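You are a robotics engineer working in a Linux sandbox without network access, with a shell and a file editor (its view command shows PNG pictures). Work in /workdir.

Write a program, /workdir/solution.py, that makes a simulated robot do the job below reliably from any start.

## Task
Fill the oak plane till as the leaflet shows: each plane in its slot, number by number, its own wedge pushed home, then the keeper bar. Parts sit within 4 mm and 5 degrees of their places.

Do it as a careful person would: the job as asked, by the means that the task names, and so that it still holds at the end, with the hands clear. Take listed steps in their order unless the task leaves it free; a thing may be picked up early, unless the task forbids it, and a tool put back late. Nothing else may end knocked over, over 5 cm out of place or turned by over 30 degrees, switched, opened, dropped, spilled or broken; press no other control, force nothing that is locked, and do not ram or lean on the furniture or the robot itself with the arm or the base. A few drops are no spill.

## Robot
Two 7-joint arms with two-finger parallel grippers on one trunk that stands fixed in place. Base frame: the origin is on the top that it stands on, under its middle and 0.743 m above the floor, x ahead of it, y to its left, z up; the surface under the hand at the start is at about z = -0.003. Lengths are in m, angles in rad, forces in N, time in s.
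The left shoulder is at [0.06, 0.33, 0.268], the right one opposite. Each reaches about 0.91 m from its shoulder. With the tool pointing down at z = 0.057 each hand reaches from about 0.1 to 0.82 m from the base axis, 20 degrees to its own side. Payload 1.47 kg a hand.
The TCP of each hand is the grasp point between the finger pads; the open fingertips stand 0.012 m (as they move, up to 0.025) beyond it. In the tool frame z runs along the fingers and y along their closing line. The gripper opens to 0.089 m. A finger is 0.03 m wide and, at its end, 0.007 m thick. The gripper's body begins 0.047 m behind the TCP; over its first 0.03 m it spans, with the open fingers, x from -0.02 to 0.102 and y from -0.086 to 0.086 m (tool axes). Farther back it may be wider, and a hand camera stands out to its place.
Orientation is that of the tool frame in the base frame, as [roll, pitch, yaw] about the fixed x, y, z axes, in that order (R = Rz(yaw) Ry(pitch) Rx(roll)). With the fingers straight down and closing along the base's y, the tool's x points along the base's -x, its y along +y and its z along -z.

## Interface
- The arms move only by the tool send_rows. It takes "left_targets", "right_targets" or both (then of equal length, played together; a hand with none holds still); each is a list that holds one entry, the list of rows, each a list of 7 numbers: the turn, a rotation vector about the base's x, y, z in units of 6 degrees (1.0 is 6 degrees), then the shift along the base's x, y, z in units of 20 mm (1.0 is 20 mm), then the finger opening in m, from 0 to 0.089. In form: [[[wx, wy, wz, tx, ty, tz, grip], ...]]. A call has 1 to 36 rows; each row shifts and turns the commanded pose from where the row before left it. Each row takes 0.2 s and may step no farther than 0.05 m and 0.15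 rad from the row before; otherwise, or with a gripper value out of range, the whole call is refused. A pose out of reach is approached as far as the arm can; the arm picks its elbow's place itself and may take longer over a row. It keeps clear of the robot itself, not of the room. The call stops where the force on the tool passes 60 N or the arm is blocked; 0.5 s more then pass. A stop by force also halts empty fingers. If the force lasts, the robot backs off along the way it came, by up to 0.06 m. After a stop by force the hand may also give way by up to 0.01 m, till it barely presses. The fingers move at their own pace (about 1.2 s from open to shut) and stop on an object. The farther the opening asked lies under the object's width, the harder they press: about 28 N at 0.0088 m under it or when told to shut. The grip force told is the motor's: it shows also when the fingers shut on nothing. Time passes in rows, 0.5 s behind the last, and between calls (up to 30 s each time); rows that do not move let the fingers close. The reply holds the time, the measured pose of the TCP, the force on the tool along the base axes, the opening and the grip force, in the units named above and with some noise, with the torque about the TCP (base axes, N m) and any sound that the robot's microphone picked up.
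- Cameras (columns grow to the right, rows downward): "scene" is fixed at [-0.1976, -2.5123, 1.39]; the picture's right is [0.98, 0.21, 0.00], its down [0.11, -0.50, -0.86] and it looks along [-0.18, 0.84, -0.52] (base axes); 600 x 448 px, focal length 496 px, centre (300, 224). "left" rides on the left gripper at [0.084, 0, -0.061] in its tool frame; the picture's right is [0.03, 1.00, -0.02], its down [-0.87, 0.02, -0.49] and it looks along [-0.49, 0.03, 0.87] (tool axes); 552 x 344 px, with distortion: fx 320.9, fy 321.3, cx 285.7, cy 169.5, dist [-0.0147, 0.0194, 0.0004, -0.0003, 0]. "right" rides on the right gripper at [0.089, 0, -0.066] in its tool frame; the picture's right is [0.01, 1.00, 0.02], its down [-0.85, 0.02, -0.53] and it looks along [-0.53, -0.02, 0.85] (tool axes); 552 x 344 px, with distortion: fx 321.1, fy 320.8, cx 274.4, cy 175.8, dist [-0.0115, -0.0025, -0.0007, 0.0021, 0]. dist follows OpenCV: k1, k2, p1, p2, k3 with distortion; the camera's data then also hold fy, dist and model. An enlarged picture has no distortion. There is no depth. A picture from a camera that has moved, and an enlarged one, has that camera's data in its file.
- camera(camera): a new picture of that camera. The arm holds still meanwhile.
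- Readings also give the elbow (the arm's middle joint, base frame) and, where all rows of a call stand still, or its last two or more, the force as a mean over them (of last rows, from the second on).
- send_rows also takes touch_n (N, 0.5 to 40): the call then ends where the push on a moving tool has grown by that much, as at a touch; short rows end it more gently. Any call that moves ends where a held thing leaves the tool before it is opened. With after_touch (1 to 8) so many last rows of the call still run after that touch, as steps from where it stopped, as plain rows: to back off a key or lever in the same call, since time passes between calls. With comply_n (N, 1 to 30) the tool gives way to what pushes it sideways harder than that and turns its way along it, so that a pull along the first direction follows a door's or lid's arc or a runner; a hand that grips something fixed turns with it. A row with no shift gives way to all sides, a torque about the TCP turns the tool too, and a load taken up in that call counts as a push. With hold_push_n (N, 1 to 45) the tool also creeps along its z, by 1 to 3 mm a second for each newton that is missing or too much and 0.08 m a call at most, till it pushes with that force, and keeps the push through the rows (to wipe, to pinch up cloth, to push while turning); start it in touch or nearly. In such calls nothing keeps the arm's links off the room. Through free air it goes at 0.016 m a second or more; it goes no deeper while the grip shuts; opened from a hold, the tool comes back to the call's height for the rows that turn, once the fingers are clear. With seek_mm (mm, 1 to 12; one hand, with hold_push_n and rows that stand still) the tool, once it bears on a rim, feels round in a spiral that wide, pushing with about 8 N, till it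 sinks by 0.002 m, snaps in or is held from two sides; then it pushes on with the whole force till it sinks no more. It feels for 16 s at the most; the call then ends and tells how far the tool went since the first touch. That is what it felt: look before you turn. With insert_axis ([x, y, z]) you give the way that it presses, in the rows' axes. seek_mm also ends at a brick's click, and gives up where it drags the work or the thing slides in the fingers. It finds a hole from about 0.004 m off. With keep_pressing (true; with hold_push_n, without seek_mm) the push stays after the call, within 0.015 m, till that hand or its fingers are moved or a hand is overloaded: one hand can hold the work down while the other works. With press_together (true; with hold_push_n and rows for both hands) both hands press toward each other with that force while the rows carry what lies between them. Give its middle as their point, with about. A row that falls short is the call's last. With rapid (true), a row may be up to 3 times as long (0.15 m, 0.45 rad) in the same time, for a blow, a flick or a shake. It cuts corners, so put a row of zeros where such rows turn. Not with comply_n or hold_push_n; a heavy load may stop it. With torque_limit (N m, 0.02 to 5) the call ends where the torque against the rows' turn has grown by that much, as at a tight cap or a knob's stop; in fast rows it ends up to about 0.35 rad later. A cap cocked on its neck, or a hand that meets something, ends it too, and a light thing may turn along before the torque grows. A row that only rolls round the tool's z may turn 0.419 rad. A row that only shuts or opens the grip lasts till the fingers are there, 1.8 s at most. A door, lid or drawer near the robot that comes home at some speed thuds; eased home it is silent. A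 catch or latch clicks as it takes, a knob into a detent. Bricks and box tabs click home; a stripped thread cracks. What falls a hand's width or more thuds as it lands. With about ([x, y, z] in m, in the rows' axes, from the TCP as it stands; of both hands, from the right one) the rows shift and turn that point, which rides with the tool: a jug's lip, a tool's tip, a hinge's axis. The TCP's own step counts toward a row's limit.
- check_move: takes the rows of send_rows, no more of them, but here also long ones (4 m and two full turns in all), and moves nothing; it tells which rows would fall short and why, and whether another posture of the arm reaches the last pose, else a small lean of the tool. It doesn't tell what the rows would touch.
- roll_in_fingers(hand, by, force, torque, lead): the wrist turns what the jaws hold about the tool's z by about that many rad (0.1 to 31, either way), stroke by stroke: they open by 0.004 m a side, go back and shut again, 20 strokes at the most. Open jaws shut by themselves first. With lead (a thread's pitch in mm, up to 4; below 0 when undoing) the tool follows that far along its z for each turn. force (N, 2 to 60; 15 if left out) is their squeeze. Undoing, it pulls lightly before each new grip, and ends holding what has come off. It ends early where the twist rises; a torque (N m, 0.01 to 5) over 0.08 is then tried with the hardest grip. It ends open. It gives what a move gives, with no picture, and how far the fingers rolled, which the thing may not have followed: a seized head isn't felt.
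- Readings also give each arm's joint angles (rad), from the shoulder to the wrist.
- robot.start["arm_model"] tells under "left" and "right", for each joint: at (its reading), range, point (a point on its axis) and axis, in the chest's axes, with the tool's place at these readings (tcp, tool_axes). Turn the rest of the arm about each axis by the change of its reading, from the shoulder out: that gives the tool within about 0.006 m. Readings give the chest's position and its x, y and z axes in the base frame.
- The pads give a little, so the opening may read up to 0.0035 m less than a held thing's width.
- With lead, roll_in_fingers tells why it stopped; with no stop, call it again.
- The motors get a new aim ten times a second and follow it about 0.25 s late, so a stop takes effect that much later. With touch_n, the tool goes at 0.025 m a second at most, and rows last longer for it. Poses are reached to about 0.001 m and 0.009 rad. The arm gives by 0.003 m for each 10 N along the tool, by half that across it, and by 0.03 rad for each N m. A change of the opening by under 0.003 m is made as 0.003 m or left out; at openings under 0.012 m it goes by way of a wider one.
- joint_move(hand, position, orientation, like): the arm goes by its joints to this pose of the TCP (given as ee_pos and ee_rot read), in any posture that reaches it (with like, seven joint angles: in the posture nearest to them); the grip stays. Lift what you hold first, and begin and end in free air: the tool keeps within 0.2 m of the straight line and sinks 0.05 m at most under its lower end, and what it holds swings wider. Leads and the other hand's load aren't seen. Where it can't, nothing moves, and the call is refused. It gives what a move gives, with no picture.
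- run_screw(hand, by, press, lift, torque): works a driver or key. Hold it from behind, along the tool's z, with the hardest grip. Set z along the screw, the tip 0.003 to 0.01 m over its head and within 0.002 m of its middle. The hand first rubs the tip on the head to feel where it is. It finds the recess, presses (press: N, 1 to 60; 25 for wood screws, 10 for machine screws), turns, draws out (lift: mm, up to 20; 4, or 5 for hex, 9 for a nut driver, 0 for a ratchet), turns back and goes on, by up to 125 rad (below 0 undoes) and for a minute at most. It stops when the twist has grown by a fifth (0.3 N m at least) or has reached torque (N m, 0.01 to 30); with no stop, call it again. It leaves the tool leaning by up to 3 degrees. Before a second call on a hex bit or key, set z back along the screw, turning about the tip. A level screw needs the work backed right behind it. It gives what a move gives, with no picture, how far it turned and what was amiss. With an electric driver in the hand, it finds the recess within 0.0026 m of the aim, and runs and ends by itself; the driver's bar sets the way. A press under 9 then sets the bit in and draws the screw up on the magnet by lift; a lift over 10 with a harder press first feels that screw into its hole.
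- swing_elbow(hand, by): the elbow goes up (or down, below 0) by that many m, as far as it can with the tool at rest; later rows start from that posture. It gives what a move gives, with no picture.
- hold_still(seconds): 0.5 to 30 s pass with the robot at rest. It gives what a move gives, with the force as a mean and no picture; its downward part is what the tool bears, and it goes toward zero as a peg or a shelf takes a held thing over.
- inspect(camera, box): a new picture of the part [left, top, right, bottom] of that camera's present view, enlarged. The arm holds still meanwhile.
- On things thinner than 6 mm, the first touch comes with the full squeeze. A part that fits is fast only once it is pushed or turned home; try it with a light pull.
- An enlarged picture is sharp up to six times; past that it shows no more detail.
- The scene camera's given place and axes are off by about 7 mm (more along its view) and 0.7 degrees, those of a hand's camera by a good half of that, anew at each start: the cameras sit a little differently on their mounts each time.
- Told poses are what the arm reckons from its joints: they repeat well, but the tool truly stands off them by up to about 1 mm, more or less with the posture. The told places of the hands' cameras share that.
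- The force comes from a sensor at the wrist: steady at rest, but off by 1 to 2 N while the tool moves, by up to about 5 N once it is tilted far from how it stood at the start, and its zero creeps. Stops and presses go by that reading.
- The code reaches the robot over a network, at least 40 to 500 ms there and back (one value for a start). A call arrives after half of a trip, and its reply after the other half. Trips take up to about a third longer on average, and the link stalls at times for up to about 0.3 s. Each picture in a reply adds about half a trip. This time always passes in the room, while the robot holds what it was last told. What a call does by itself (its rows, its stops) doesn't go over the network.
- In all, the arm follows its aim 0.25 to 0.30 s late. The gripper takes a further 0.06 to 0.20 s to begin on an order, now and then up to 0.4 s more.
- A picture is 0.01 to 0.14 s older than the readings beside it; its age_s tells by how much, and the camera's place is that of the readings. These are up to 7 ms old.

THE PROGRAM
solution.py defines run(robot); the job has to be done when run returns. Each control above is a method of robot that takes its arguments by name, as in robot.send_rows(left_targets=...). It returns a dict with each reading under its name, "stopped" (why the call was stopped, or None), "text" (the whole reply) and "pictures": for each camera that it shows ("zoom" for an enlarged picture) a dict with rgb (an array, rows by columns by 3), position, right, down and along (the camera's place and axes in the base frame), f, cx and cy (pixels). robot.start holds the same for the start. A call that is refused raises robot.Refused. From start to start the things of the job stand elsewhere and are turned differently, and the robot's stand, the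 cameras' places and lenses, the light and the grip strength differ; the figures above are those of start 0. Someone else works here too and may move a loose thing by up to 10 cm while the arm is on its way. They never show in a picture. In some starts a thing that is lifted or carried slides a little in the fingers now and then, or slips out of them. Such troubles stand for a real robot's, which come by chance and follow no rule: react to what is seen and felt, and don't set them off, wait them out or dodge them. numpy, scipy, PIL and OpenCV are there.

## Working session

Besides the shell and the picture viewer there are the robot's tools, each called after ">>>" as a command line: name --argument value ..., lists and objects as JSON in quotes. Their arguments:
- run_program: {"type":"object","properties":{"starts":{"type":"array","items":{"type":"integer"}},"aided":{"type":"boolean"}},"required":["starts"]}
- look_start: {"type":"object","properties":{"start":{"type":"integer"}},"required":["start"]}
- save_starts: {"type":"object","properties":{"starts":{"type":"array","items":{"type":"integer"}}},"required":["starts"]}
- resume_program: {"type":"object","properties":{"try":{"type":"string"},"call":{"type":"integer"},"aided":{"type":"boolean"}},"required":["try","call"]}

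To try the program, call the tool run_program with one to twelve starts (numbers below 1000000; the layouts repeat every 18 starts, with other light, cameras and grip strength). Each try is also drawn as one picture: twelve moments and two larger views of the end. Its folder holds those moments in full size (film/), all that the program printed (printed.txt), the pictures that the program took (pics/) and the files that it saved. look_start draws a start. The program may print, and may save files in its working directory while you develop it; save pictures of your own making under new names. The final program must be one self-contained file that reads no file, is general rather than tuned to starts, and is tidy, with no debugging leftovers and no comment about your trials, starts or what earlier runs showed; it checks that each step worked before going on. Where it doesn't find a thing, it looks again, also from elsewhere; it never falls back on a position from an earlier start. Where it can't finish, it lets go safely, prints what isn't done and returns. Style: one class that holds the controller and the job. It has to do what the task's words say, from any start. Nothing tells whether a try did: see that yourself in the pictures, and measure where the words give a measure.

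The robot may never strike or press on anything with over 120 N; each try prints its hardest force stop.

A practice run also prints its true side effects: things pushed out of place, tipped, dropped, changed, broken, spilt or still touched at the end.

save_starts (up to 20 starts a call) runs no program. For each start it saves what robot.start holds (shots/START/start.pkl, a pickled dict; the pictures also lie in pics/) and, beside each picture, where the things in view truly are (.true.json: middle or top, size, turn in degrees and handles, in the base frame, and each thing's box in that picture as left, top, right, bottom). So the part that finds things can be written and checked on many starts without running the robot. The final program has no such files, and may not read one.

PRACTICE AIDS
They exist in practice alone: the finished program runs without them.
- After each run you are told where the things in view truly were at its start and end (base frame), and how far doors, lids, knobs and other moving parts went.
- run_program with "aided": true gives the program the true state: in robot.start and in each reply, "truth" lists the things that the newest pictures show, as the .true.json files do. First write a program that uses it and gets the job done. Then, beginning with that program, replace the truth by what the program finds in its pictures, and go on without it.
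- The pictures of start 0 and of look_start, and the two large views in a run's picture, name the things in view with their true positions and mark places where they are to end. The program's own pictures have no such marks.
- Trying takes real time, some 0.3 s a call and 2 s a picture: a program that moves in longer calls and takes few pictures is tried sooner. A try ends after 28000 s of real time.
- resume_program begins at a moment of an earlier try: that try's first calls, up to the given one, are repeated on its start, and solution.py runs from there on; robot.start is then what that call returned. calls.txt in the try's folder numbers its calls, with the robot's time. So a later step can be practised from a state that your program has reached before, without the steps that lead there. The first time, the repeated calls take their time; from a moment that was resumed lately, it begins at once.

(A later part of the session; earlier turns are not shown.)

>>> run_program --starts '[1,10,14,2]' --aided true

```text
start 1: the program ran to its end; ended at 444 s after 291 calls; force stops 0; side effects: none; picture: runs/011_start1/film.png
truly, at the start (base frame, m): black plane middle [0.257, 0.421, 0.025], turned 174.0 degrees; black wedge middle [0.341, -0.109, 0.012], turned 172.0 degrees; orange plane middle [0.289, 0.268, 0.025], turned 176.0 degrees; orange wedge middle [0.323, -0.234, 0.012], turned 172.0 degrees; cream plane middle [0.252, 0.485, 0.025], turned 5.0 degrees; cream wedge middle [0.329, -0.192, 0.012], turned 172.0 degrees; red plane middle [0.348, 0.579, 0.025], turned -5.0 degrees; red wedge middle [0.317, -0.275, 0.012], turned 172.0 degrees; brown plane middle [0.284, 0.344, 0.025], turned -171.0 degrees; brown wedge middle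 [0.335, -0.151, 0.012], turned 172.0 degrees; keeper bar middle [0.282, -0.402, -0.001], turned 136.0 degrees; leaflet middle [0.588, 0.021, 0.125], turned -100.0 degrees; oak plane till middle [0.34, 0.072, 0.046], turned -94.0 degrees; wedge rest middle [0.327, -0.192, 0.0], turned -98.0 degrees
truly, at the end (base frame, m): black plane middle [0.351, 0.175, 0.045], turned 176.0 degrees; black wedge middle [0.34, 0.176, 0.081], turned 176.0 degrees; orange plane middle [0.349, 0.134, 0.045], turned 176.0 degrees; orange wedge middle [0.338, 0.135, 0.081], turned 177.0 degrees; cream plane middle [0.344, 0.087, 0.045], turned 176.0 degrees; cream wedge middle [0.333, 0.088, 0.081], turned 176.0 degrees; red plane middle [0.342, 0.036, 0.045], turned 176.0 degrees; red wedge middle [0.331, 0.037, 0.081], turned 176.0 degrees; brown plane middle [0.339, -0.021, 0.045], turned 176.0 degrees; brown wedge middle [0.328, -0.02, 0.081], turned 176.0 degrees; keeper bar middle [0.281, -0.402, -0.001], turned 135.0 degrees; oak plane till middle [0.341, 0.073, 0.046], turned -94.0 degrees; leaflet middle [0.588, 0.021, 0.125], turned -100.0 degrees; wedge rest middle [0.326, -0.192, 0.0], turned -98.0 degrees
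truly, parts that move: flat brown box inner wall turns from 90 (shut) to 0 (open) degrees: -0 at the start, -0 to -0 on the way, -0 at the end

start 10: the program ran to its end; ended at 488 s after 292 calls; force stops 0; side effects: none; picture: runs/011_start10/film.png
truly, at the start (base frame, m): black plane middle [0.322, 0.33, 0.03], turned -180.0 degrees; orange plane middle [0.167, 0.499, 0.03], turned -65.0 degrees; orange wedge middle [0.356, -0.176, 0.018], turned 179.0 degrees; cream plane middle [0.271, 0.193, 0.03], turned -174.0 degrees; cream wedge middle [0.497, -0.208, 0.009], turned -80.0 degrees; red plane middle [0.273, 0.371, 0.03], turned -179.0 degrees; red wedge middle [0.355, -0.255, 0.018], turned 179.0 degrees; brown plane middle [0.392, 0.254, 0.03], turned 176.0 degrees; brown wedge middle [0.356, -0.215, 0.018], turned 179.0 degrees; keeper bar middle [0.519, -0.456, 0.005], turned 34.0 degrees; leaflet middle [0.629, -0.034, 0.131], turned -87.0 degrees; oak plane till middle [0.362, 0.005, 0.05], turned -84.0 degrees; wedge rest middle [0.353, -0.255, 0.006], turned -91.0 degrees
truly, at the end (base frame, m): black plane middle [0.366, 0.11, 0.049], turned -176.0 degrees; black wedge middle [0.355, 0.11, 0.085], turned -175.0 degrees; orange plane middle [0.37, 0.07, 0.049], turned -176.0 degrees; orange wedge middle [0.359, 0.069, 0.085], turned -176.0 degrees; cream plane middle [0.373, 0.024, 0.049], turned -176.0 degrees; cream wedge middle [0.394, 0.021, 0.091], turned -175.0 degrees; red plane middle [0.377, -0.026, 0.049], turned -176.0 degrees; red wedge middle [0.393, -0.031, 0.091], turned -173.0 degrees; brown plane middle [0.381, -0.081, 0.049], turned -176.0 degrees; brown wedge middle [0.396, -0.085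, 0.091], turned -174.0 degrees; keeper bar middle [0.426, 0.012, 0.099], turned 94.0 degrees; oak plane till middle [0.37, 0.01, 0.05], turned -86.0 degrees; leaflet middle [0.629, -0.034, 0.131], turned -87.0 degrees; wedge rest middle [0.354, -0.257, 0.006], turned -91.0 degrees

start 14: the program ran to its end; ended at 453 s after 294 calls; force stops 0; side effects: none; picture: runs/011_start14/film.png
truly, at the start (base frame, m): black plane middle [0.119, 0.545, 0.029], turned -148.0 degrees; black wedge middle [0.525, -0.263, 0.007], turned -109.0 degrees; orange plane middle [0.312, 0.225, 0.029], turned -169.0 degrees; orange wedge middle [0.344, -0.156, 0.015], turned -5.0 degrees; cream plane middle [0.383, 0.387, 0.029], turned -168.0 degrees; cream wedge middle [0.34, -0.201, 0.015], turned -5.0 degrees; red plane middle [0.316, 0.311, 0.029], turned -179.0 degrees; brown plane middle [0.201, 0.451, 0.029], turned -165.0 degrees; brown wedge middle [0.336, -0.245, 0.015], turned -5.0 degrees; keeper bar middle [0.347, -0.44, 0.003], turned -167.0 degrees; oak plane till middle [0.347, 0.051, 0.05], turned -84.0 degrees; leaflet middle [0.611, 0.108, 0.128], turned -84.0 degrees; wedge rest middle [0.333, -0.245, 0.003], turned -95.0 degrees
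truly, at the end (base frame, m): black plane middle [0.342, 0.156, 0.049], turned -173.0 degrees; black wedge middle [0.331, 0.155, 0.086], turned -174.0 degrees; orange plane middle [0.347, 0.114, 0.049], turned -173.0 degrees; orange wedge middle [0.336, 0.113, 0.086], turned -174.0 degrees; cream plane middle [0.352, 0.067, 0.049], turned -173.0 degrees; cream wedge middle [0.341, 0.066, 0.087], turned -174.0 degrees; red plane middle [0.359, 0.014, 0.049], turned -173.0 degrees; red wedge middle [0.348, 0.013, 0.086], turned -174.0 degrees; brown plane middle [0.365, -0.043, 0.049], turned -173.0 degrees; brown wedge middle [0.354, -0.044, 0.086], turned -174.0 degrees; keeper bar middle [0.419, 0.059, 0.09], turned 97.0 degrees; oak plane till middle [0.35, 0.052, 0.05], turned -83.0 degrees; leaflet middle [0.611, 0.108, 0.128], turned -84.0 degrees; wedge rest middle [0.333, -0.245, 0.003], turned -95.0 degrees
truly, parts that move: flat brown box inner wall turns from 90 (shut) to 0 (open) degrees: -0 at the start, -0 to -0 on the way, -0 at the end

start 2: the program ran to its end; ended at 267 s after 160 calls; force stops 0; side effects: none; picture: runs/011_start2/film.png
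truly, at the start (base frame, m): black plane middle [0.209, 0.568, 0.031], turned 27.0 degrees; black wedge middle [0.464, -0.181, 0.01], turned 83.0 degrees; orange plane middle [0.314, 0.324, 0.031], turned 14.0 degrees; orange wedge middle [0.303, -0.107, 0.018], turned 179.0 degrees; cream plane middle [0.324, 0.458, 0.031], turned -178.0 degrees; cream wedge middle [0.3, -0.282, 0.018], turned 179.0 degrees; red plane middle [0.276, 0.243, 0.031], turned 15.0 degrees; red wedge middle [0.301, -0.195, 0.018], turned 179.0 degrees; brown plane middle [0.323, 0.397, 0.031], turned 178.0 degrees; brown wedge middle [0.302, -0.151, 0.018], turned 179.0 degrees; keeper bar middle [0.26, -0.468, 0.005], turned 170.0 degrees; leaflet middle [0.564, 0.154, 0.132], turned -76.0 degrees; oak plane till middle [0.321, 0.072, 0.051], turned -84.0 degrees
truly, at the end (base frame, m): black plane middle [0.316, 0.144, 0.048], turned -177.0 degrees; black wedge middle [0.333, 0.184, 0.069], turned 169.0 degrees; orange plane middle [0.314, 0.324, 0.031], turned 14.0 degrees; orange wedge middle [0.313, -0.126, 0.018], turned 172.0 degrees; cream plane middle [0.327, 0.091, 0.071], turned -175.0 degrees; cream wedge middle [0.3, -0.282, 0.018], turned 179.0 degrees; red plane middle [0.198, 0.247, 0.031], turned 16.0 degrees; red wedge middle [0.359, -0.144, 0.025], turned 84.0 degrees; brown plane middle [0.323, 0.398, 0.031], turned 178.0 degrees; brown wedge middle [0.302, -0.151, 0.018], turned 179.0 degrees; keeper bar middle [0.387, 0.086, 0.11], turned 95.0 degrees; oak plane till middle [0.321, 0.072, 0.051], turned -84.0 degrees; leaflet middle [0.564, 0.154, 0.132], turned -76.0 degrees; wedge rest middle [0.299, -0.194, 0.006], turned -91.0 degrees
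truly, parts that move: flat brown box inner wall turns from 90 (shut) to 0 (open) degrees: -0 at the start, -0 to -0 on the way, -0 at the end; flat brown box wall top turns from 90 (shut) to 0 (open) degrees: -0 at the start, -0 to -0 on the way, -0 at the end
```

```bash
cd /workdir; cat > dev/lg.sh <<'E'
#!/bin/bash
# lg.sh run from-pattern to-pattern
sed -n "/$2/,/$3/p" /workdir/runs/$1/log.txt | sed 's/ M \[[^]]*\]//; s/{.touch_n.: \([0-9.]*\)}/T\1/; s/{.hold_push_n.: \([0-9]*\)}/P\1/' | cut -c1-${4:-210}
E
chmod +x dev/lg.sh; dev/lg.sh 011_start1 '== brown wedge' 'XXX'; echo; dev/lg.sh 011_start2 '== black plane' '== black wedge'
```

```text
===== brown wedge
(4,50,9,180,6)
#245 375s r set_fingers<pick 1 [348.1 34.9 158.6] [-179.9 -55.6 176.7] F [-0.5,-0.3,-0.1] g 25.3 0 
#246 381s r swing pick<_run_code [283.4 -143.3 158.9] dq 0.06 F [1.1,-0.2,0.2] g 25.3 
#247 382s r move<pick 5 [283.2 -143.1 70.3] [-179.8 -49.9 -8. ] F [1.1,-0.1,0.2] g 25.3 0 
 fit f0248_brown_wedge measure<pick share 0.85 of 42 at [289.5 -145.5 -0.3 0. 0. -7.1] change [0.4 -0.8 0.2 0. 0. 0.9]
#249 384s r move<pick 2 [283.2 -144.8 55.7] [-179.9 -49.9 -7.2] F [1.1,-0.2,-0.1] g 25.3 0 
#250 385s r pick<_run_code 2 T6 [283.1 -144.8 35.3] [-179.9 -49.9 -7.2] F [1.1,0.0,0.4] g 25.3 0 
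#251 387s r set_fingers<pick 1 [283.1 -144.7 35.4] [-179.9 -49.9 -7.2] F [1.2,-0.3,0.5] g 13.1 28 
#252 388s r pick<_run_code 3 [283. -145.1 70. ] [-179.9 -49.8 -7.2] F [0.9,0.0,0.1] g 13.1 28 
 TRUE brown wedge [0.334,-0.152,0.047] 172.0 0 [0.036,0.058] by [-1. -1. 35.]
cpu 0.16046169999999993 in hand [-6.4 -0. 35.7 -179.9 -49.9 -0.1]
#253 390s r move<travel 7 [283.1 -145.7 247.8] [-179.9 -49.9 -7.2] F [1.1,-0.5,0.0] g 13.1 28 
 TRUE brown wedge [0.335,-0.152,0.224] 172.0 0 [0.213,0.235] by [1. 0. 177.]
#254 392s r swing travel<insert [276.2 -17.3 247.2] dq 0.03 F [-0.1,-0.1,-0.2] g 13.1 
 TRUE brown wedge [0.287,-0.018,0.191] 175.0 55 [0.138,0.244] by [-48. 134. -33.]
#255 394s r move<travel 4 [275.8 -17.7 204. ] [180. 4.9 -3.8] F [0.1,-0.3,-0.2] g 13.1 28 
 TRUE brown wedge [0.287,-0.019,0.148] 175.0 55 [0.095,0.201] by [0. -1. -43.]
 fit f0256_brown_wedge measure_in_hand<insert share 0.80 of 25 at [250.3 -16.5 177.8 -0.2 54.2 -3.9] change [0.3 -0.4 -0.1 -0.1 -0.6 -0.2]
 fit f0257_brown_plane measure<insert share 0.86 of 27 at [338.5 -22.2 11.6 -0.1 0.1 -3.6] change [1. -0.6 -0. 0. 0. -0. ]
#258 395s r move<insert 1 [277.1 -18. 198.2] [-179.9 5.7 -3.4] F [-0.1,-0.3,0.0] g 13.1 28 
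 TRUE brown wedge [0.287,-0.019,0.142] 176.0 55 [0.089,0.195] by [0. 0. -6.]
#259 396s r move<insert 1 [282.2 -18.9 192.1] [-179.9 5.7 -3.4] F [0.0,-0.4,0.1] g 13.1 28 
 TRUE brown wedge [0.292,-0.02,0.136] 176.0 56 [0.083,0.189] by [5. -1. -6.]
#260 399s r insert<_run_code 14 T5 [287. -19.3 184.5] [-179.9 5.7 -3.4] F [0.2,-0.1,0.1] g 13.1 28 
 TRUE brown wedge [0.297,-0.02,0.128] 176.0 55 [0.075,0.181] by [5. 0. -8.]
 fit f0261_brown_wedge measure_in_hand<insert share 0.79 of 21 at [260.7 -18.1 158.3 -0.2 55.6 -3.5] change [-0.2 0. -0.5 -0. 0.6 -0.1]
#262 401s r insert<_run_code 2 T6 [298. -19.1 167.5] [-179.8 5.5 -3.4] F [-2.7,-0.9,2.9] g 13.1 28 
 MOVED brown plane [0.339,-0.022,0.045] 176.0 0 [0.012,0.077] by [2. 0. 0.]
 TRUE brown wedge [0.308,-0.02,0.111] 176.0 55 [0.058,0.164] by [11. 0. -17.]
#263 403s r insert<_run_code 4 T8 [317.4 -20.2 137.3] [-179.9 5.5 -3.4] F [-0.8,-0.4,1.1] g 13.1 28 STOP row 4 : touch
 TRUE brown wedge [0.328,-0.021,0.081] 176.0 55 [0.028,0.134] by [20. -1. -30.]
#264 406s r insert<_run_code 8 P8 [317.5 -19.7 137.3] [-180. 5.5 -3.4] F [-6.6,-2.1,6.5] g 13.1 28 
#265 408s r insert<_run_code 8 P20 [317.9 -19. 136.9] [-179.9 6. -3.3] F [-12.5,-3.3,15.3] g 13.6 28 
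#266 410s r insert<_run_code 8 P35 [327.4 -19.1 124.7] [-180. 6.5 -2.9] F [-19.9,-5.4,26.0] g 13.6 28 
#267 412s r insert<_run_code 8 P45 [342.9 -20.2 103.1] [179.9 5.8 -3.1] F [-23.0,-8.4,31.2] g 13.1 28 
 fit f0268_brown_wedge measure_in_hand<insert share 0.00 of 0 at [316.1 -19. 77.1 -0.5 55.7 -3.6] change [-0. 0. 0. -0. 0. -0.]
#269 414s r set_fingers<insert 1 [342.8 -20.6 103.3] [-180. 5.8 -3.1] F [0.0,-0.2,0.2] g 21.2 0 
#270 416s r insert<_run_code 6 [349.8 -22.8 161.3] [-179.9 5.1 -3.7] F [0.0,-0.3,-0.1] g 21.2 0 
#271 418s r set_fingers<insert 1 [349.9 -22.7 161.1] [-179.9 5.2 -3.7] F [-0.1,-0.1,-0.3] g 88.8 0 
 fit f0272_brown_wedge measure<insert share 0.68 of 17 at [314.9 -19. 77.3 -0.7 55.7 -4.9] change [-1. 0.1 -1.3 1. 0. -0.7]
===== keeper bar
(0,0,2.5,0,6)
#273 420s r set_fingers<pick 1 [349.9 -22.7 161. ] [-179.9 5.2 -3.7] F [-0.1,-0.3,0.0] g 34.5 0 
#274 422s r swing pick<_run_code [281.4 -402.5 161.3] dq 0.00 F [0.1,-0.2,0.4] g 34.5 
#275 424s r move<pick 5 [282.1 -402.1 55.1] [179.9 0.1 -44.1] F [-0.3,0.1,0.1] g 34.5 0 
 fit f0276_keeper_bar measure<pick share 0.89 of 29 at [281.1 -401.3 -8.3 0. 0. 135.7] change [1.1 0.1 -0.1 0. 0. -0.3]
#277 425s r move<pick 2 [280.6 -401.5 40.1] [179.9 0.1 -44.1] F [0.1,-0.2,0.4] g 34.5 0 
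#278 426s r pick<_run_code 2 T6 [281.2 -401. 19. ] [179.9 0.1 -44.1] F [0.0,0.0,0.2] g 34.5 0 
#279 428s r set_fingers<pick 1 [281.1 -401. 19. ] [179.9 0.1 -44.1] F [-0.1,-0.2,0.3] g 22.8 28 
#280 430s r pick<_run_code 4 [280.7 -401. 55.6] [180. -0.1 -44.6] F [0.1,-0.4,0.1] g 0.0 12 STOP row 4 : the held thing left the tool
cpu 0.14584039000000004 in hand [0.2 -0.2 27.3 179.9 0.1 -179.8]
#281 431s r move<travel 4 [279.9 -400.8 119.6] [180. -0.1 -44.6] F [0.1,-0.2,-0.1] g 0.0 20 
#282 434s r swing travel<insert [407.6 69. 144.7] dq 0.02 F [0.1,0.0,0.2] g 0.0 
 fit f0283_keeper_bar measure_in_hand<insert share 0.04 of 8 at [407.1 69. 117.6 -0. -0.1 86.7] change [0. -0. -0. -0. -0. 0.]
 fit f0284_till measure<insert share 0.73 of 25 at [341. 72.7 -8.1 0. 0. -3.5] change [1.4 -0.1 0. 0. 0. -0.1]
#285 436s r move<insert 1 [408.9 68.4 138.8] [179.9 0.2 -93.2] F [0.1,-0.1,0.1] g 0.0 21 
#286 437s r insert<_run_code 2 T6 [409.1 68.5 121.8] [179.9 0.2 -93.2] F [0.3,-0.2,0.3] g 0.0 20 
#287 438s r insert<_run_code 2 T8 [409. 68.4 101.2] [179.9 0.2 -93.2] F [-0.2,-0.4,2.0] g 0.0 20 
#288 440s r set_fingers<insert 1 [409.3 68.6 101.7] [179.9 0.3 -93.2] F [0.3,-0.1,3.3] g 30.8 0 
 MOVED cream plane [0.344,0.087,0.045] 176.0 0 [0.012,0.077] by [-2. 0. 0.]
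 MOVED cream wedge [0.333,0.088,0.081] 176.0 55 [0.028,0.134] by [-2. 0. 0.]
#289 442s r insert<_run_code 6 [408.8 68.2 171.7] [-180. 0.2 -93.2] F [0.1,0.1,0.0] g 30.8 0 
#290 443s r set_fingers<insert 1 [408.8 68.1 171.3] [-180. 0.2 -93.2] F [0.1,-0.1,0.3] g 88.8 0 
 fit f0291_keeper_bar measure<insert share 0.38 of 36 at [420.4 67.6 73.9 -0. -0.1 86.3] change [0. -11.7 0. -0. 0. -0.3]

===== black plane
#29 45s r swing travel<park [279.7 -426.5 360. ] dq 0.05 F [-0.1,0.2,-0.3] g 88.7 
(0,0,44,0,6)
#30 47s l set_fingers<pick 1 [280.2 571.8 360.1] [179.9 0.1 90.2] F [0.1,-0.3,0.1] g 30.1 0 
#31 49s l swing pick<_run_code [209.3 567.6 300.3] dq 0.04 F [0.1,-0.1,0.1] g 30.1 
#32 51s l move<pick 7 [208.5 567.3 114.3] [180. 0. 27.2] F [0.0,-0.1,0.6] g 30.1 0 
 fit f0033_black_plane measure<pick share 0.73 of 33 at [211.1 561.6 1.2 0. 0. -154. ] change [1.1 6.6 0.1 0. 0. -1. ]
#34 53s l move<pick 2 [210.9 561.2 99.5] [180. 0. 26.] F [-0.3,0.0,0.3] g 30.1 0 
#35 55s l pick<_run_code 3 T6 [211.2 561.6 67.1] [180. 0. 26.1] F [-0.4,0.4,1.0] g 30.4 0 
 MOVED black plane [0.21,0.568,0.031] 27.0 1 [-0.001,0.062] by [1. 0. 0.]
#36 56s l set_fingers<pick 1 [211.3 561.8 67.4] [180. -0.1 26.1] F [0.2,0.9,1.1] g 18.4 28 
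 MOVED black plane [0.213,0.562,0.031] 26.0 0 [-0.001,0.062] by [3. -6. 0.]
#37 58s l pick<_run_code 4 [211. 561.6 113.8] [180. 0. 26.1] F [-0.2,-0.4,-2.5] g 18.4 28 
 TRUE black plane [0.212,0.562,0.077] 26.0 0 [0.045,0.109] by [-1. 0. 46.]
cpu 0.2582966899999999 in hand [-0.3 -0. 66.2 180. -0.1 -179.9]
#38 60s l move<travel 5 [211.6 561.9 211.7] [180. 0. 26.1] F [-0.1,-0.2,-2.6] g 18.4 28 
 TRUE black plane [0.213,0.562,0.175] 26.0 0 [0.143,0.207] by [1. 0. 98.]
#39 63s l swing travel<insert [313. 173.1 212.3] dq 0.01 F [0.0,-0.3,-2.3] g 18.4 
 TRUE black plane [0.311,0.173,0.176] -175.0 0 [0.144,0.207] by [98. -389. 1.]
#40 65s l move<travel 6 [312.4 173.7 126.3] [180. -0.2 -174.6] F [-0.3,-0.2,-2.5] g 18.4 28 
 TRUE black plane [0.311,0.173,0.089] -175.0 0 [0.057,0.121] by [0. 0. -87.]
 fit f0041_black_plane measure_in_hand<insert share 0.37 of 20 at [312.3 173.5 60. -0.1 0.1 5.3] change [-0.8 -0.1 0.6 -0. 0.1 0. ]
 fit f0042_till measure<insert share 0.69 of 110 at [320.4 76.9 1.2 0. 0. 5.1] change [1.2 3.2 0. 0. 0. -0.2]
#43 66s l move<insert 1 [315.4 176.7 119.4] [-179.8 -0.1 -174.7] F [-0.2,-2.1,-2.0] g 18.4 28 
 TRUE black plane [0.314,0.176,0.082] -175.0 1 [0.05,0.114] by [3. 3. -8.]
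#44 68s l insert<_run_code 2 T6 [315.1 176.4 107.5] [179.8 -0.1 -174.9] F [-0.2,-0.7,-1.9] g 18.4 28 STOP row 2 : touch
 TRUE black plane [0.314,0.176,0.071] -175.0 0 [0.039,0.102] by [0. 0. -11.]
#45 69s l insert<_run_code 3 T8 [315. 176.5 107.5] [179.9 0. -174.9] F [0.3,-1.3,-2.4] g 18.4 28 STOP row 2 : touch
#46 70s l set_fingers<insert 1 [315.3 176.3 107.7] [179.9 0. -174.9] F [0.5,-0.8,0.2] g 25.9 0 
 TRUE black plane [0.314,0.174,0.07] -175.0 4 [0.038,0.102] by [0. -2. -1.]
#47 72s l insert<_run_code 6 [314.6 177.3 177.4] [179.9 0. -174.9] F [-0.2,-0.3,0.0] g 25.9 0 
 MOVED black plane [0.315,0.146,0.048] -175.0 90 [0.039,0.058] by [1. -28. -22.]
#48 74s l set_fingers<insert 1 [314.7 177.2 177.3] [179.9 0. -174.9] F [0.0,-0.4,0.2] g 88.7 0 
 fit f0049_black_plane measure<insert share 0.38 of 32 at [311.6 181. 41.9 0.1 -0. 5.3] change [-2.6 4.8 -0.1 0. 0. 0.3]
===== orange plane
FAILED no way to hold the orange plane
FAILED no way to hold the orange plane
===== cream plane
(0,0,44,0,6)
#50 79s l set_fingers<pick 1 [314.7 177.2 177.2] [179.9 0. -174.9] F [0.0,-0.3,0.3] g 39.6 0 
#51 85s l swing pick<_run_code [324. 457.6 177.3] dq 0.03 F [0.3,-0.3,0.1] g 39.6 
#52 87s l move<pick 4 [324. 457.5 113.6] [-179.8 0.2 -178.2] F [-0.1,-0.3,0.0] g 39.6 0 
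 fit f0053_cream_plane measure<pick share 0.72 of 33 at [321.4 464. 1.3 0. 0. 0.8] change [-2.4 6.1 0.2 0. 0. -1.2]
#54 88s l move<pick 2 [321.8 464.2 98.5] [-179.9 -0.2 -178.9] F [0.1,-0.3,0.3] g 39.6 0 
#55 90s l pick<_run_code 3 T6 [321. 463.8 67.5] [-179.9 -0.2 -178.9] F [0.3,-0.3,0.6] g 39.6 0 
#56 92s l set_fingers<pick 1 [321. 463.6 67.9] [-179.9 -0.2 -178.9] F [-0.1,-1.4,1.5] g 28.1 28 
 MOVED cream plane [0.324,0.463,0.031] -179.0 2 [-0.001,0.063] by [-1. 5. 0.]
#57 94s l pick<_run_code 4 [321.4 463.6 114.2] [-179.9 -0.2 -179.4] F [0.2,-0.3,-2.6] g 28.1 28 
 TRUE cream plane [0.325,0.463,0.078] -179.0 1 [0.046,0.109] by [1. 0. 47.]
cpu 0.23300988899999986 in hand [-0.4 -0.4 66.6 -179.9 -0.2 -179.7]
#58 96s l move<travel 5 [321. 463.9 212.9] [-180. -0.2 -179.4] F [0.2,-0.3,-2.5] g 28.1 28 
 TRUE cream plane [0.324,0.463,0.176] -179.0 1 [0.144,0.208] by [-1. 0. 98.]
#59 102s l swing travel<insert [321.7 90.6 212.6] dq 0.01 F [0.3,-0.2,-2.4] g 28.1 
 TRUE cream plane [0.325,0.09,0.176] -175.0 1 [0.144,0.208] by [1. -373. 0.]
#60 104s l move<travel 5 [321.9 90.7 126.5] [179.9 -0.2 -174.5] F [0.1,0.0,-2.2] g 28.1 28 
 TRUE cream plane [0.325,0.091,0.09] -174.0 1 [0.058,0.122] by [0. 1. -86.]
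 fit f0061_cream_plane measure_in_hand<insert share 0.49 of 13 at [320.3 90.4 63.3 0.1 0.6 5.2] change [-1.9 -0.6 3.6 -0. 0.6 0.1]
 fit f0062_till measure<insert share 0.46 of 106 at [320.6 77. 1.3 0. 0. 5. ] change [0.2 -0. 0.1 0. 0. -0. ]
#63 106s l move<insert 1 [322.8 91.6 116.8] [-179.7 0.4 -174.5] F [0.1,-0.3,-2.3] g 28.1 28 
 TRUE cream plane [0.326,0.091,0.08] -174.0 2 [0.047,0.113] by [1. 1. -10.]
#64 107s l insert<_run_code 2 T6 [322.9 91.1 107.8] [-179.7 0.3 -174.5] F [0.0,0.1,-1.9] g 28.1 28 STOP row 2 : touch
 TRUE cream plane [0.326,0.091,0.071] -174.0 1 [0.039,0.104] by [0. 0. -9.]
#65 108s l insert<_run_code 3 T8 [323.3 91.3 107.4] [-179.8 0.1 -174.5] F [0.1,-0.1,-2.0] g 28.1 27 STOP row 2 : touch
#66 109s l set_fingers<insert 1 [323.2 91.2 107.4] [-179.9 0.6 -175. ] F [0.3,0.0,0.0] g 35.6 0 
 TRUE cream plane [0.327,0.09,0.071] -175.0 0 [0.039,0.102] by [0. -1. 0.]
#67 111s l insert<_run_code 6 [323. 91.2 177.5] [-179.9 0.6 -175. ] F [0.0,-0.1,0.0] g 35.6 0 
#68 113s l set_fingers<insert 1 [323.2 91.1 177.8] [-180. 0.9 -175. ] F [0.1,-0.1,0.2] g 88.7 0 
 fit f0069_cream_plane measure<insert share 0.67 of 33 at [321.9 96.5 44.1 -0.2 0.3 3.9] change [0.3 5.6 -0.4 0. 0. -1.4]
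===== red plane
FAILED no way to hold the red plane
FAILED no way to hold the red plane
===== brown plane
(0,0,44,0,6)
#70 117s l set_fingers<pick 1 [323.2 91.1 177.7] [-180. 0.9 -175. ] F [-0.1,0.0,0.1] g 48.8 0 
#71 124s l swing pick<_run_code [322.8 397.4 177.9] dq 0.03 F [-0.3,-0.4,0.3] g 48.8 
#72 125s l move<pick 4 [322.5 397.3 114.4] [-180. -0.1 178.3] F [0.0,0.1,0.5] g 48.8 0 
 fit f0073_brown_plane measure<pick share 0.67 of 35 at [320.7 403.8 1.2 0. 0. -3.3] change [-2.5 6.8 -0. 0. 0. -1.3]
#74 127s l move<pick 2 [321.1 403.8 99.7] [-180. -0.1 176.7] F [0.0,-0.2,0.1] g 48.8 0 
#75 129s l pick<_run_code 3 T6 [321. 403.2 83.4] [-180. -0.1 176.7] F [0.1,0.1,0.4] g 48.8 0 STOP row 3 : touch
#76 130s l pick<_run_code 2 [320.9 404.3 99.7] [179.9 0.1 176.7] F [-0.1,-0.2,0.1] g 48.8 0 
FAILED the fingers met something over the brown plane
(0,0,44,0,6)
#77 131s l set_fingers<pick 1 [320.7 404.2 99.4] [-180. 0.1 176.7] F [-0.1,0.0,0.2] g 48.8 0 
#78 132s l swing pick<_run_code [322.9 397.1 114.5] dq 0.00 F [-0.2,0.0,0.3] g 48.8 
 fit f0079_brown_plane measure<pick share 0.73 of 37 at [323.9 404. 1.3 0. 0. -3.3] change [0.7 7. 0.2 0. 0. -1.3]
#80 134s l move<pick 2 [324.2 403.8 99.6] [-180. 0. 176.5] F [-0.2,0.0,0.3] g 48.8 0 
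#81 135s l pick<_run_code 3 T6 [323.9 403.6 83.3] [-180. -0.1 176.5] F [-0.1,-0.2,0.4] g 48.8 0 STOP row 3 : touch
#82 136s l pick<_run_code 2 [324.1 403.8 100.2] [-180. 0.1 176.5] F [-0.1,-0.2,0.2] g 48.8 0 
FAILED the fingers met something over the brown plane
===== black wedge
```

```bash
cd /workdir && ls -la . src dev runs | head -120 && wc -l src/* dev/*.py
```

```text
.:
total 108
drwxr-xr-x  9 agent agent  4096 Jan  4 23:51 .
drwxr-xr-x 22 root  root   4096 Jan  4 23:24 ..
drwxr-xr-x  2 agent agent  4096 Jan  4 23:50 data
drwxr-xr-x  2 agent agent  4096 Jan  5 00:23 dev
-rw-r--r--  1 agent agent  1081 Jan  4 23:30 lay.py
drwxr-xr-x  2 agent agent  4096 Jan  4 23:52 pics
drwxr-xr-x 30 agent agent  4096 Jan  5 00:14 runs
drwxr-xr-x 40 agent agent  4096 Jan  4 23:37 shots
-rw-r--r--  1 agent agent 59837 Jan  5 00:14 solution.py
drwxr-xr-x  2 agent agent  4096 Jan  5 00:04 src
drwxr-xr-x  3 agent agent  4096 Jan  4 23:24 start0
-rw-r--r--  1 agent agent   480 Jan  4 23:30 summ.py

dev:
total 144
drwxr-xr-x 2 agent agent  4096 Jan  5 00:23 .
drwxr-xr-x 9 agent agent  4096 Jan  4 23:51 ..
-rw-r--r-- 1 agent agent  1609 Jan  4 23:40 ba.py
-rw-r--r-- 1 agent agent  4220 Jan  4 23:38 base.py
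-rw-r--r-- 1 agent agent   270 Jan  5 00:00 build.py
-rw-r--r-- 1 agent agent   293 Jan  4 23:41 cal0.pkl
-rw-r--r-- 1 agent agent 11089 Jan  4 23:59 cal18.pkl
-rw-r--r-- 1 agent agent  5543 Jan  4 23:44 edge.py
-rwxr-xr-x 1 agent agent   207 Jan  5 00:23 lg.sh
-rw-r--r-- 1 agent agent  4691 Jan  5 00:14 log.py
-rw-r--r-- 1 agent agent  1606 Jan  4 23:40 meas.py
-rw-r--r-- 1 agent agent   583 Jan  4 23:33 mont.py
-rw-r--r-- 1 agent agent  1169 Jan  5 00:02 noise.py
-rw-r--r-- 1 agent agent  4139 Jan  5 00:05 off.py
-rw-r--r-- 1 agent agent  2612 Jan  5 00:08 phys.py
-rw-r--r-- 1 agent agent  1048 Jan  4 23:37 stats.py
-rw-r--r-- 1 agent agent   642 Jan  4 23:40 t1.py
-rw-r--r-- 1 agent agent  1381 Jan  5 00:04 t10.py
-rw-r--r-- 1 agent agent  1052 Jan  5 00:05 t11.py
-rw-r--r-- 1 agent agent   465 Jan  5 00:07 t12.py
-rw-r--r-- 1 agent agent   582 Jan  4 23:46 t2.py
-rw-r--r-- 1 agent agent  1969 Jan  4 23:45 t3.py
-rw-r--r-- 1 agent agent   558 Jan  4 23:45 t4.py
-rw-r--r-- 1 agent agent  3081 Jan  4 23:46 t5.py
-rw-r--r-- 1 agent agent   509 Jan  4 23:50 t6.py
-rw-r--r-- 1 agent agent  1671 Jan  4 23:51 t7.py
-rw-r--r-- 1 agent agent   926 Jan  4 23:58 t8.py
-rw-r--r-- 1 agent agent   758 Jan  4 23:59 t9.py
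-rw-r--r-- 1 agent agent  2228 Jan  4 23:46 tillfit.pkl
-rw-r--r-- 1 agent agent  3016 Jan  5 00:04 walls.pkl

runs:
total 120
drwxr-xr-x 30 agent agent 4096 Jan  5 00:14 .
drwxr-xr-x  9 agent agent 4096 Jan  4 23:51 ..
drwxr-xr-x  3 agent agent 4096 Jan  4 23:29 002_start1
drwxr-xr-x  4 agent agent 4096 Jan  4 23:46 003_start0
drwxr-xr-x  4 agent agent 4096 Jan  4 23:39 005_start0
drwxr-xr-x  4 agent agent 4096 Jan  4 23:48 006_start0
drwxr-xr-x  4 agent agent 4096 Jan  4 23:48 006_start1
drwxr-xr-x  4 agent agent 4096 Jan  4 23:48 006_start2
drwxr-xr-x  4 agent agent 4096 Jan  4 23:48 006_start3
drwxr-xr-x  4 agent agent 4096 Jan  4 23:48 006_start4
drwxr-xr-x  4 agent agent 4096 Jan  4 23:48 006_start5
drwxr-xr-x  4 agent agent 4096 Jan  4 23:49 007_start10
drwxr-xr-x  4 agent agent 4096 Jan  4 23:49 007_start11
drwxr-xr-x  4 agent agent 4096 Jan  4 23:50 007_start12
drwxr-xr-x  4 agent agent 4096 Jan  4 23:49 007_start13
drwxr-xr-x  4 agent agent 4096 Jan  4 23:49 007_start14
drwxr-xr-x  4 agent agent 4096 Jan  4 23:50 007_start15
drwxr-xr-x  4 agent agent 4096 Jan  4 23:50 007_start16
drwxr-xr-x  4 agent agent 4096 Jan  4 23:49 007_start17
drwxr-xr-x  4 agent agent 4096 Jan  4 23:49 007_start6
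drwxr-xr-x  4 agent agent 4096 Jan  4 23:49 007_start7
drwxr-xr-x  4 agent agent 4096 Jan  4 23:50 007_start8
drwxr-xr-x  4 agent agent 4096 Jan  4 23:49 007_start9
drwxr-xr-x  4 agent agent 4096 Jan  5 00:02 008_start1
drwxr-xr-x  4 agent agent 4096 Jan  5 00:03 009_start1
drwxr-xr-x  4 agent agent 4096 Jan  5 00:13 010_start1
drwxr-xr-x  4 agent agent 4096 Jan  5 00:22 011_start1
drwxr-xr-x  4 agent agent 4096 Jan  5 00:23 011_start10
drwxr-xr-x  4 agent agent 4096 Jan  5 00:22 011_start14
drwxr-xr-x  4 agent agent 4096 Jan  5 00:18 011_start2

src:
total 72
drwxr-xr-x 2 agent agent  4096 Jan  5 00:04 .
drwxr-xr-x 9 agent agent  4096 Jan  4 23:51 ..
-rw-r--r-- 1 agent agent 12787 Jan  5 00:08 a_geometry.py
-rw-r--r-- 1 agent agent 12175 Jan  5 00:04 b_pictures.py
-rw-r--r-- 1 agent agent 13004 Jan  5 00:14 c_arms.py
-rw-r--r-- 1 agent agent  4950 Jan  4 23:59 d_seeing.py
-rw-r--r-- 1 agent agent  1542 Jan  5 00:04 e_finding.py
-rw-r--r-- 1 agent agent  8072 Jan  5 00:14 f_job.py
  307 src/a_geometry.py
  231 src/b_pictures.py
  239 src/c_arms.py
   95 src/d_seeing.py
   26 src/e_finding.py
  146 src/f_job.py
   30 dev/ba.py
   75 dev/base.py
    4 dev/build.py
   96 dev/edge.py
   56 dev/log.py
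   26 dev/meas.py
   11 dev/mont.py
   17 dev/noise.py
   64 dev/off.py
   42 dev/phys.py
   17 dev/stats.py
   10 dev/t1.py
   16 dev/t10.py
   22 dev/t11.py
    9 dev/t12.py
   10 dev/t2.py
   34 dev/t3.py
   12 dev/t4.py
   52 dev/t5.py
    9 dev/t6.py
   24 dev/t7.py
   15 dev/t8.py
   11 dev/t9.py
 1706 total
```

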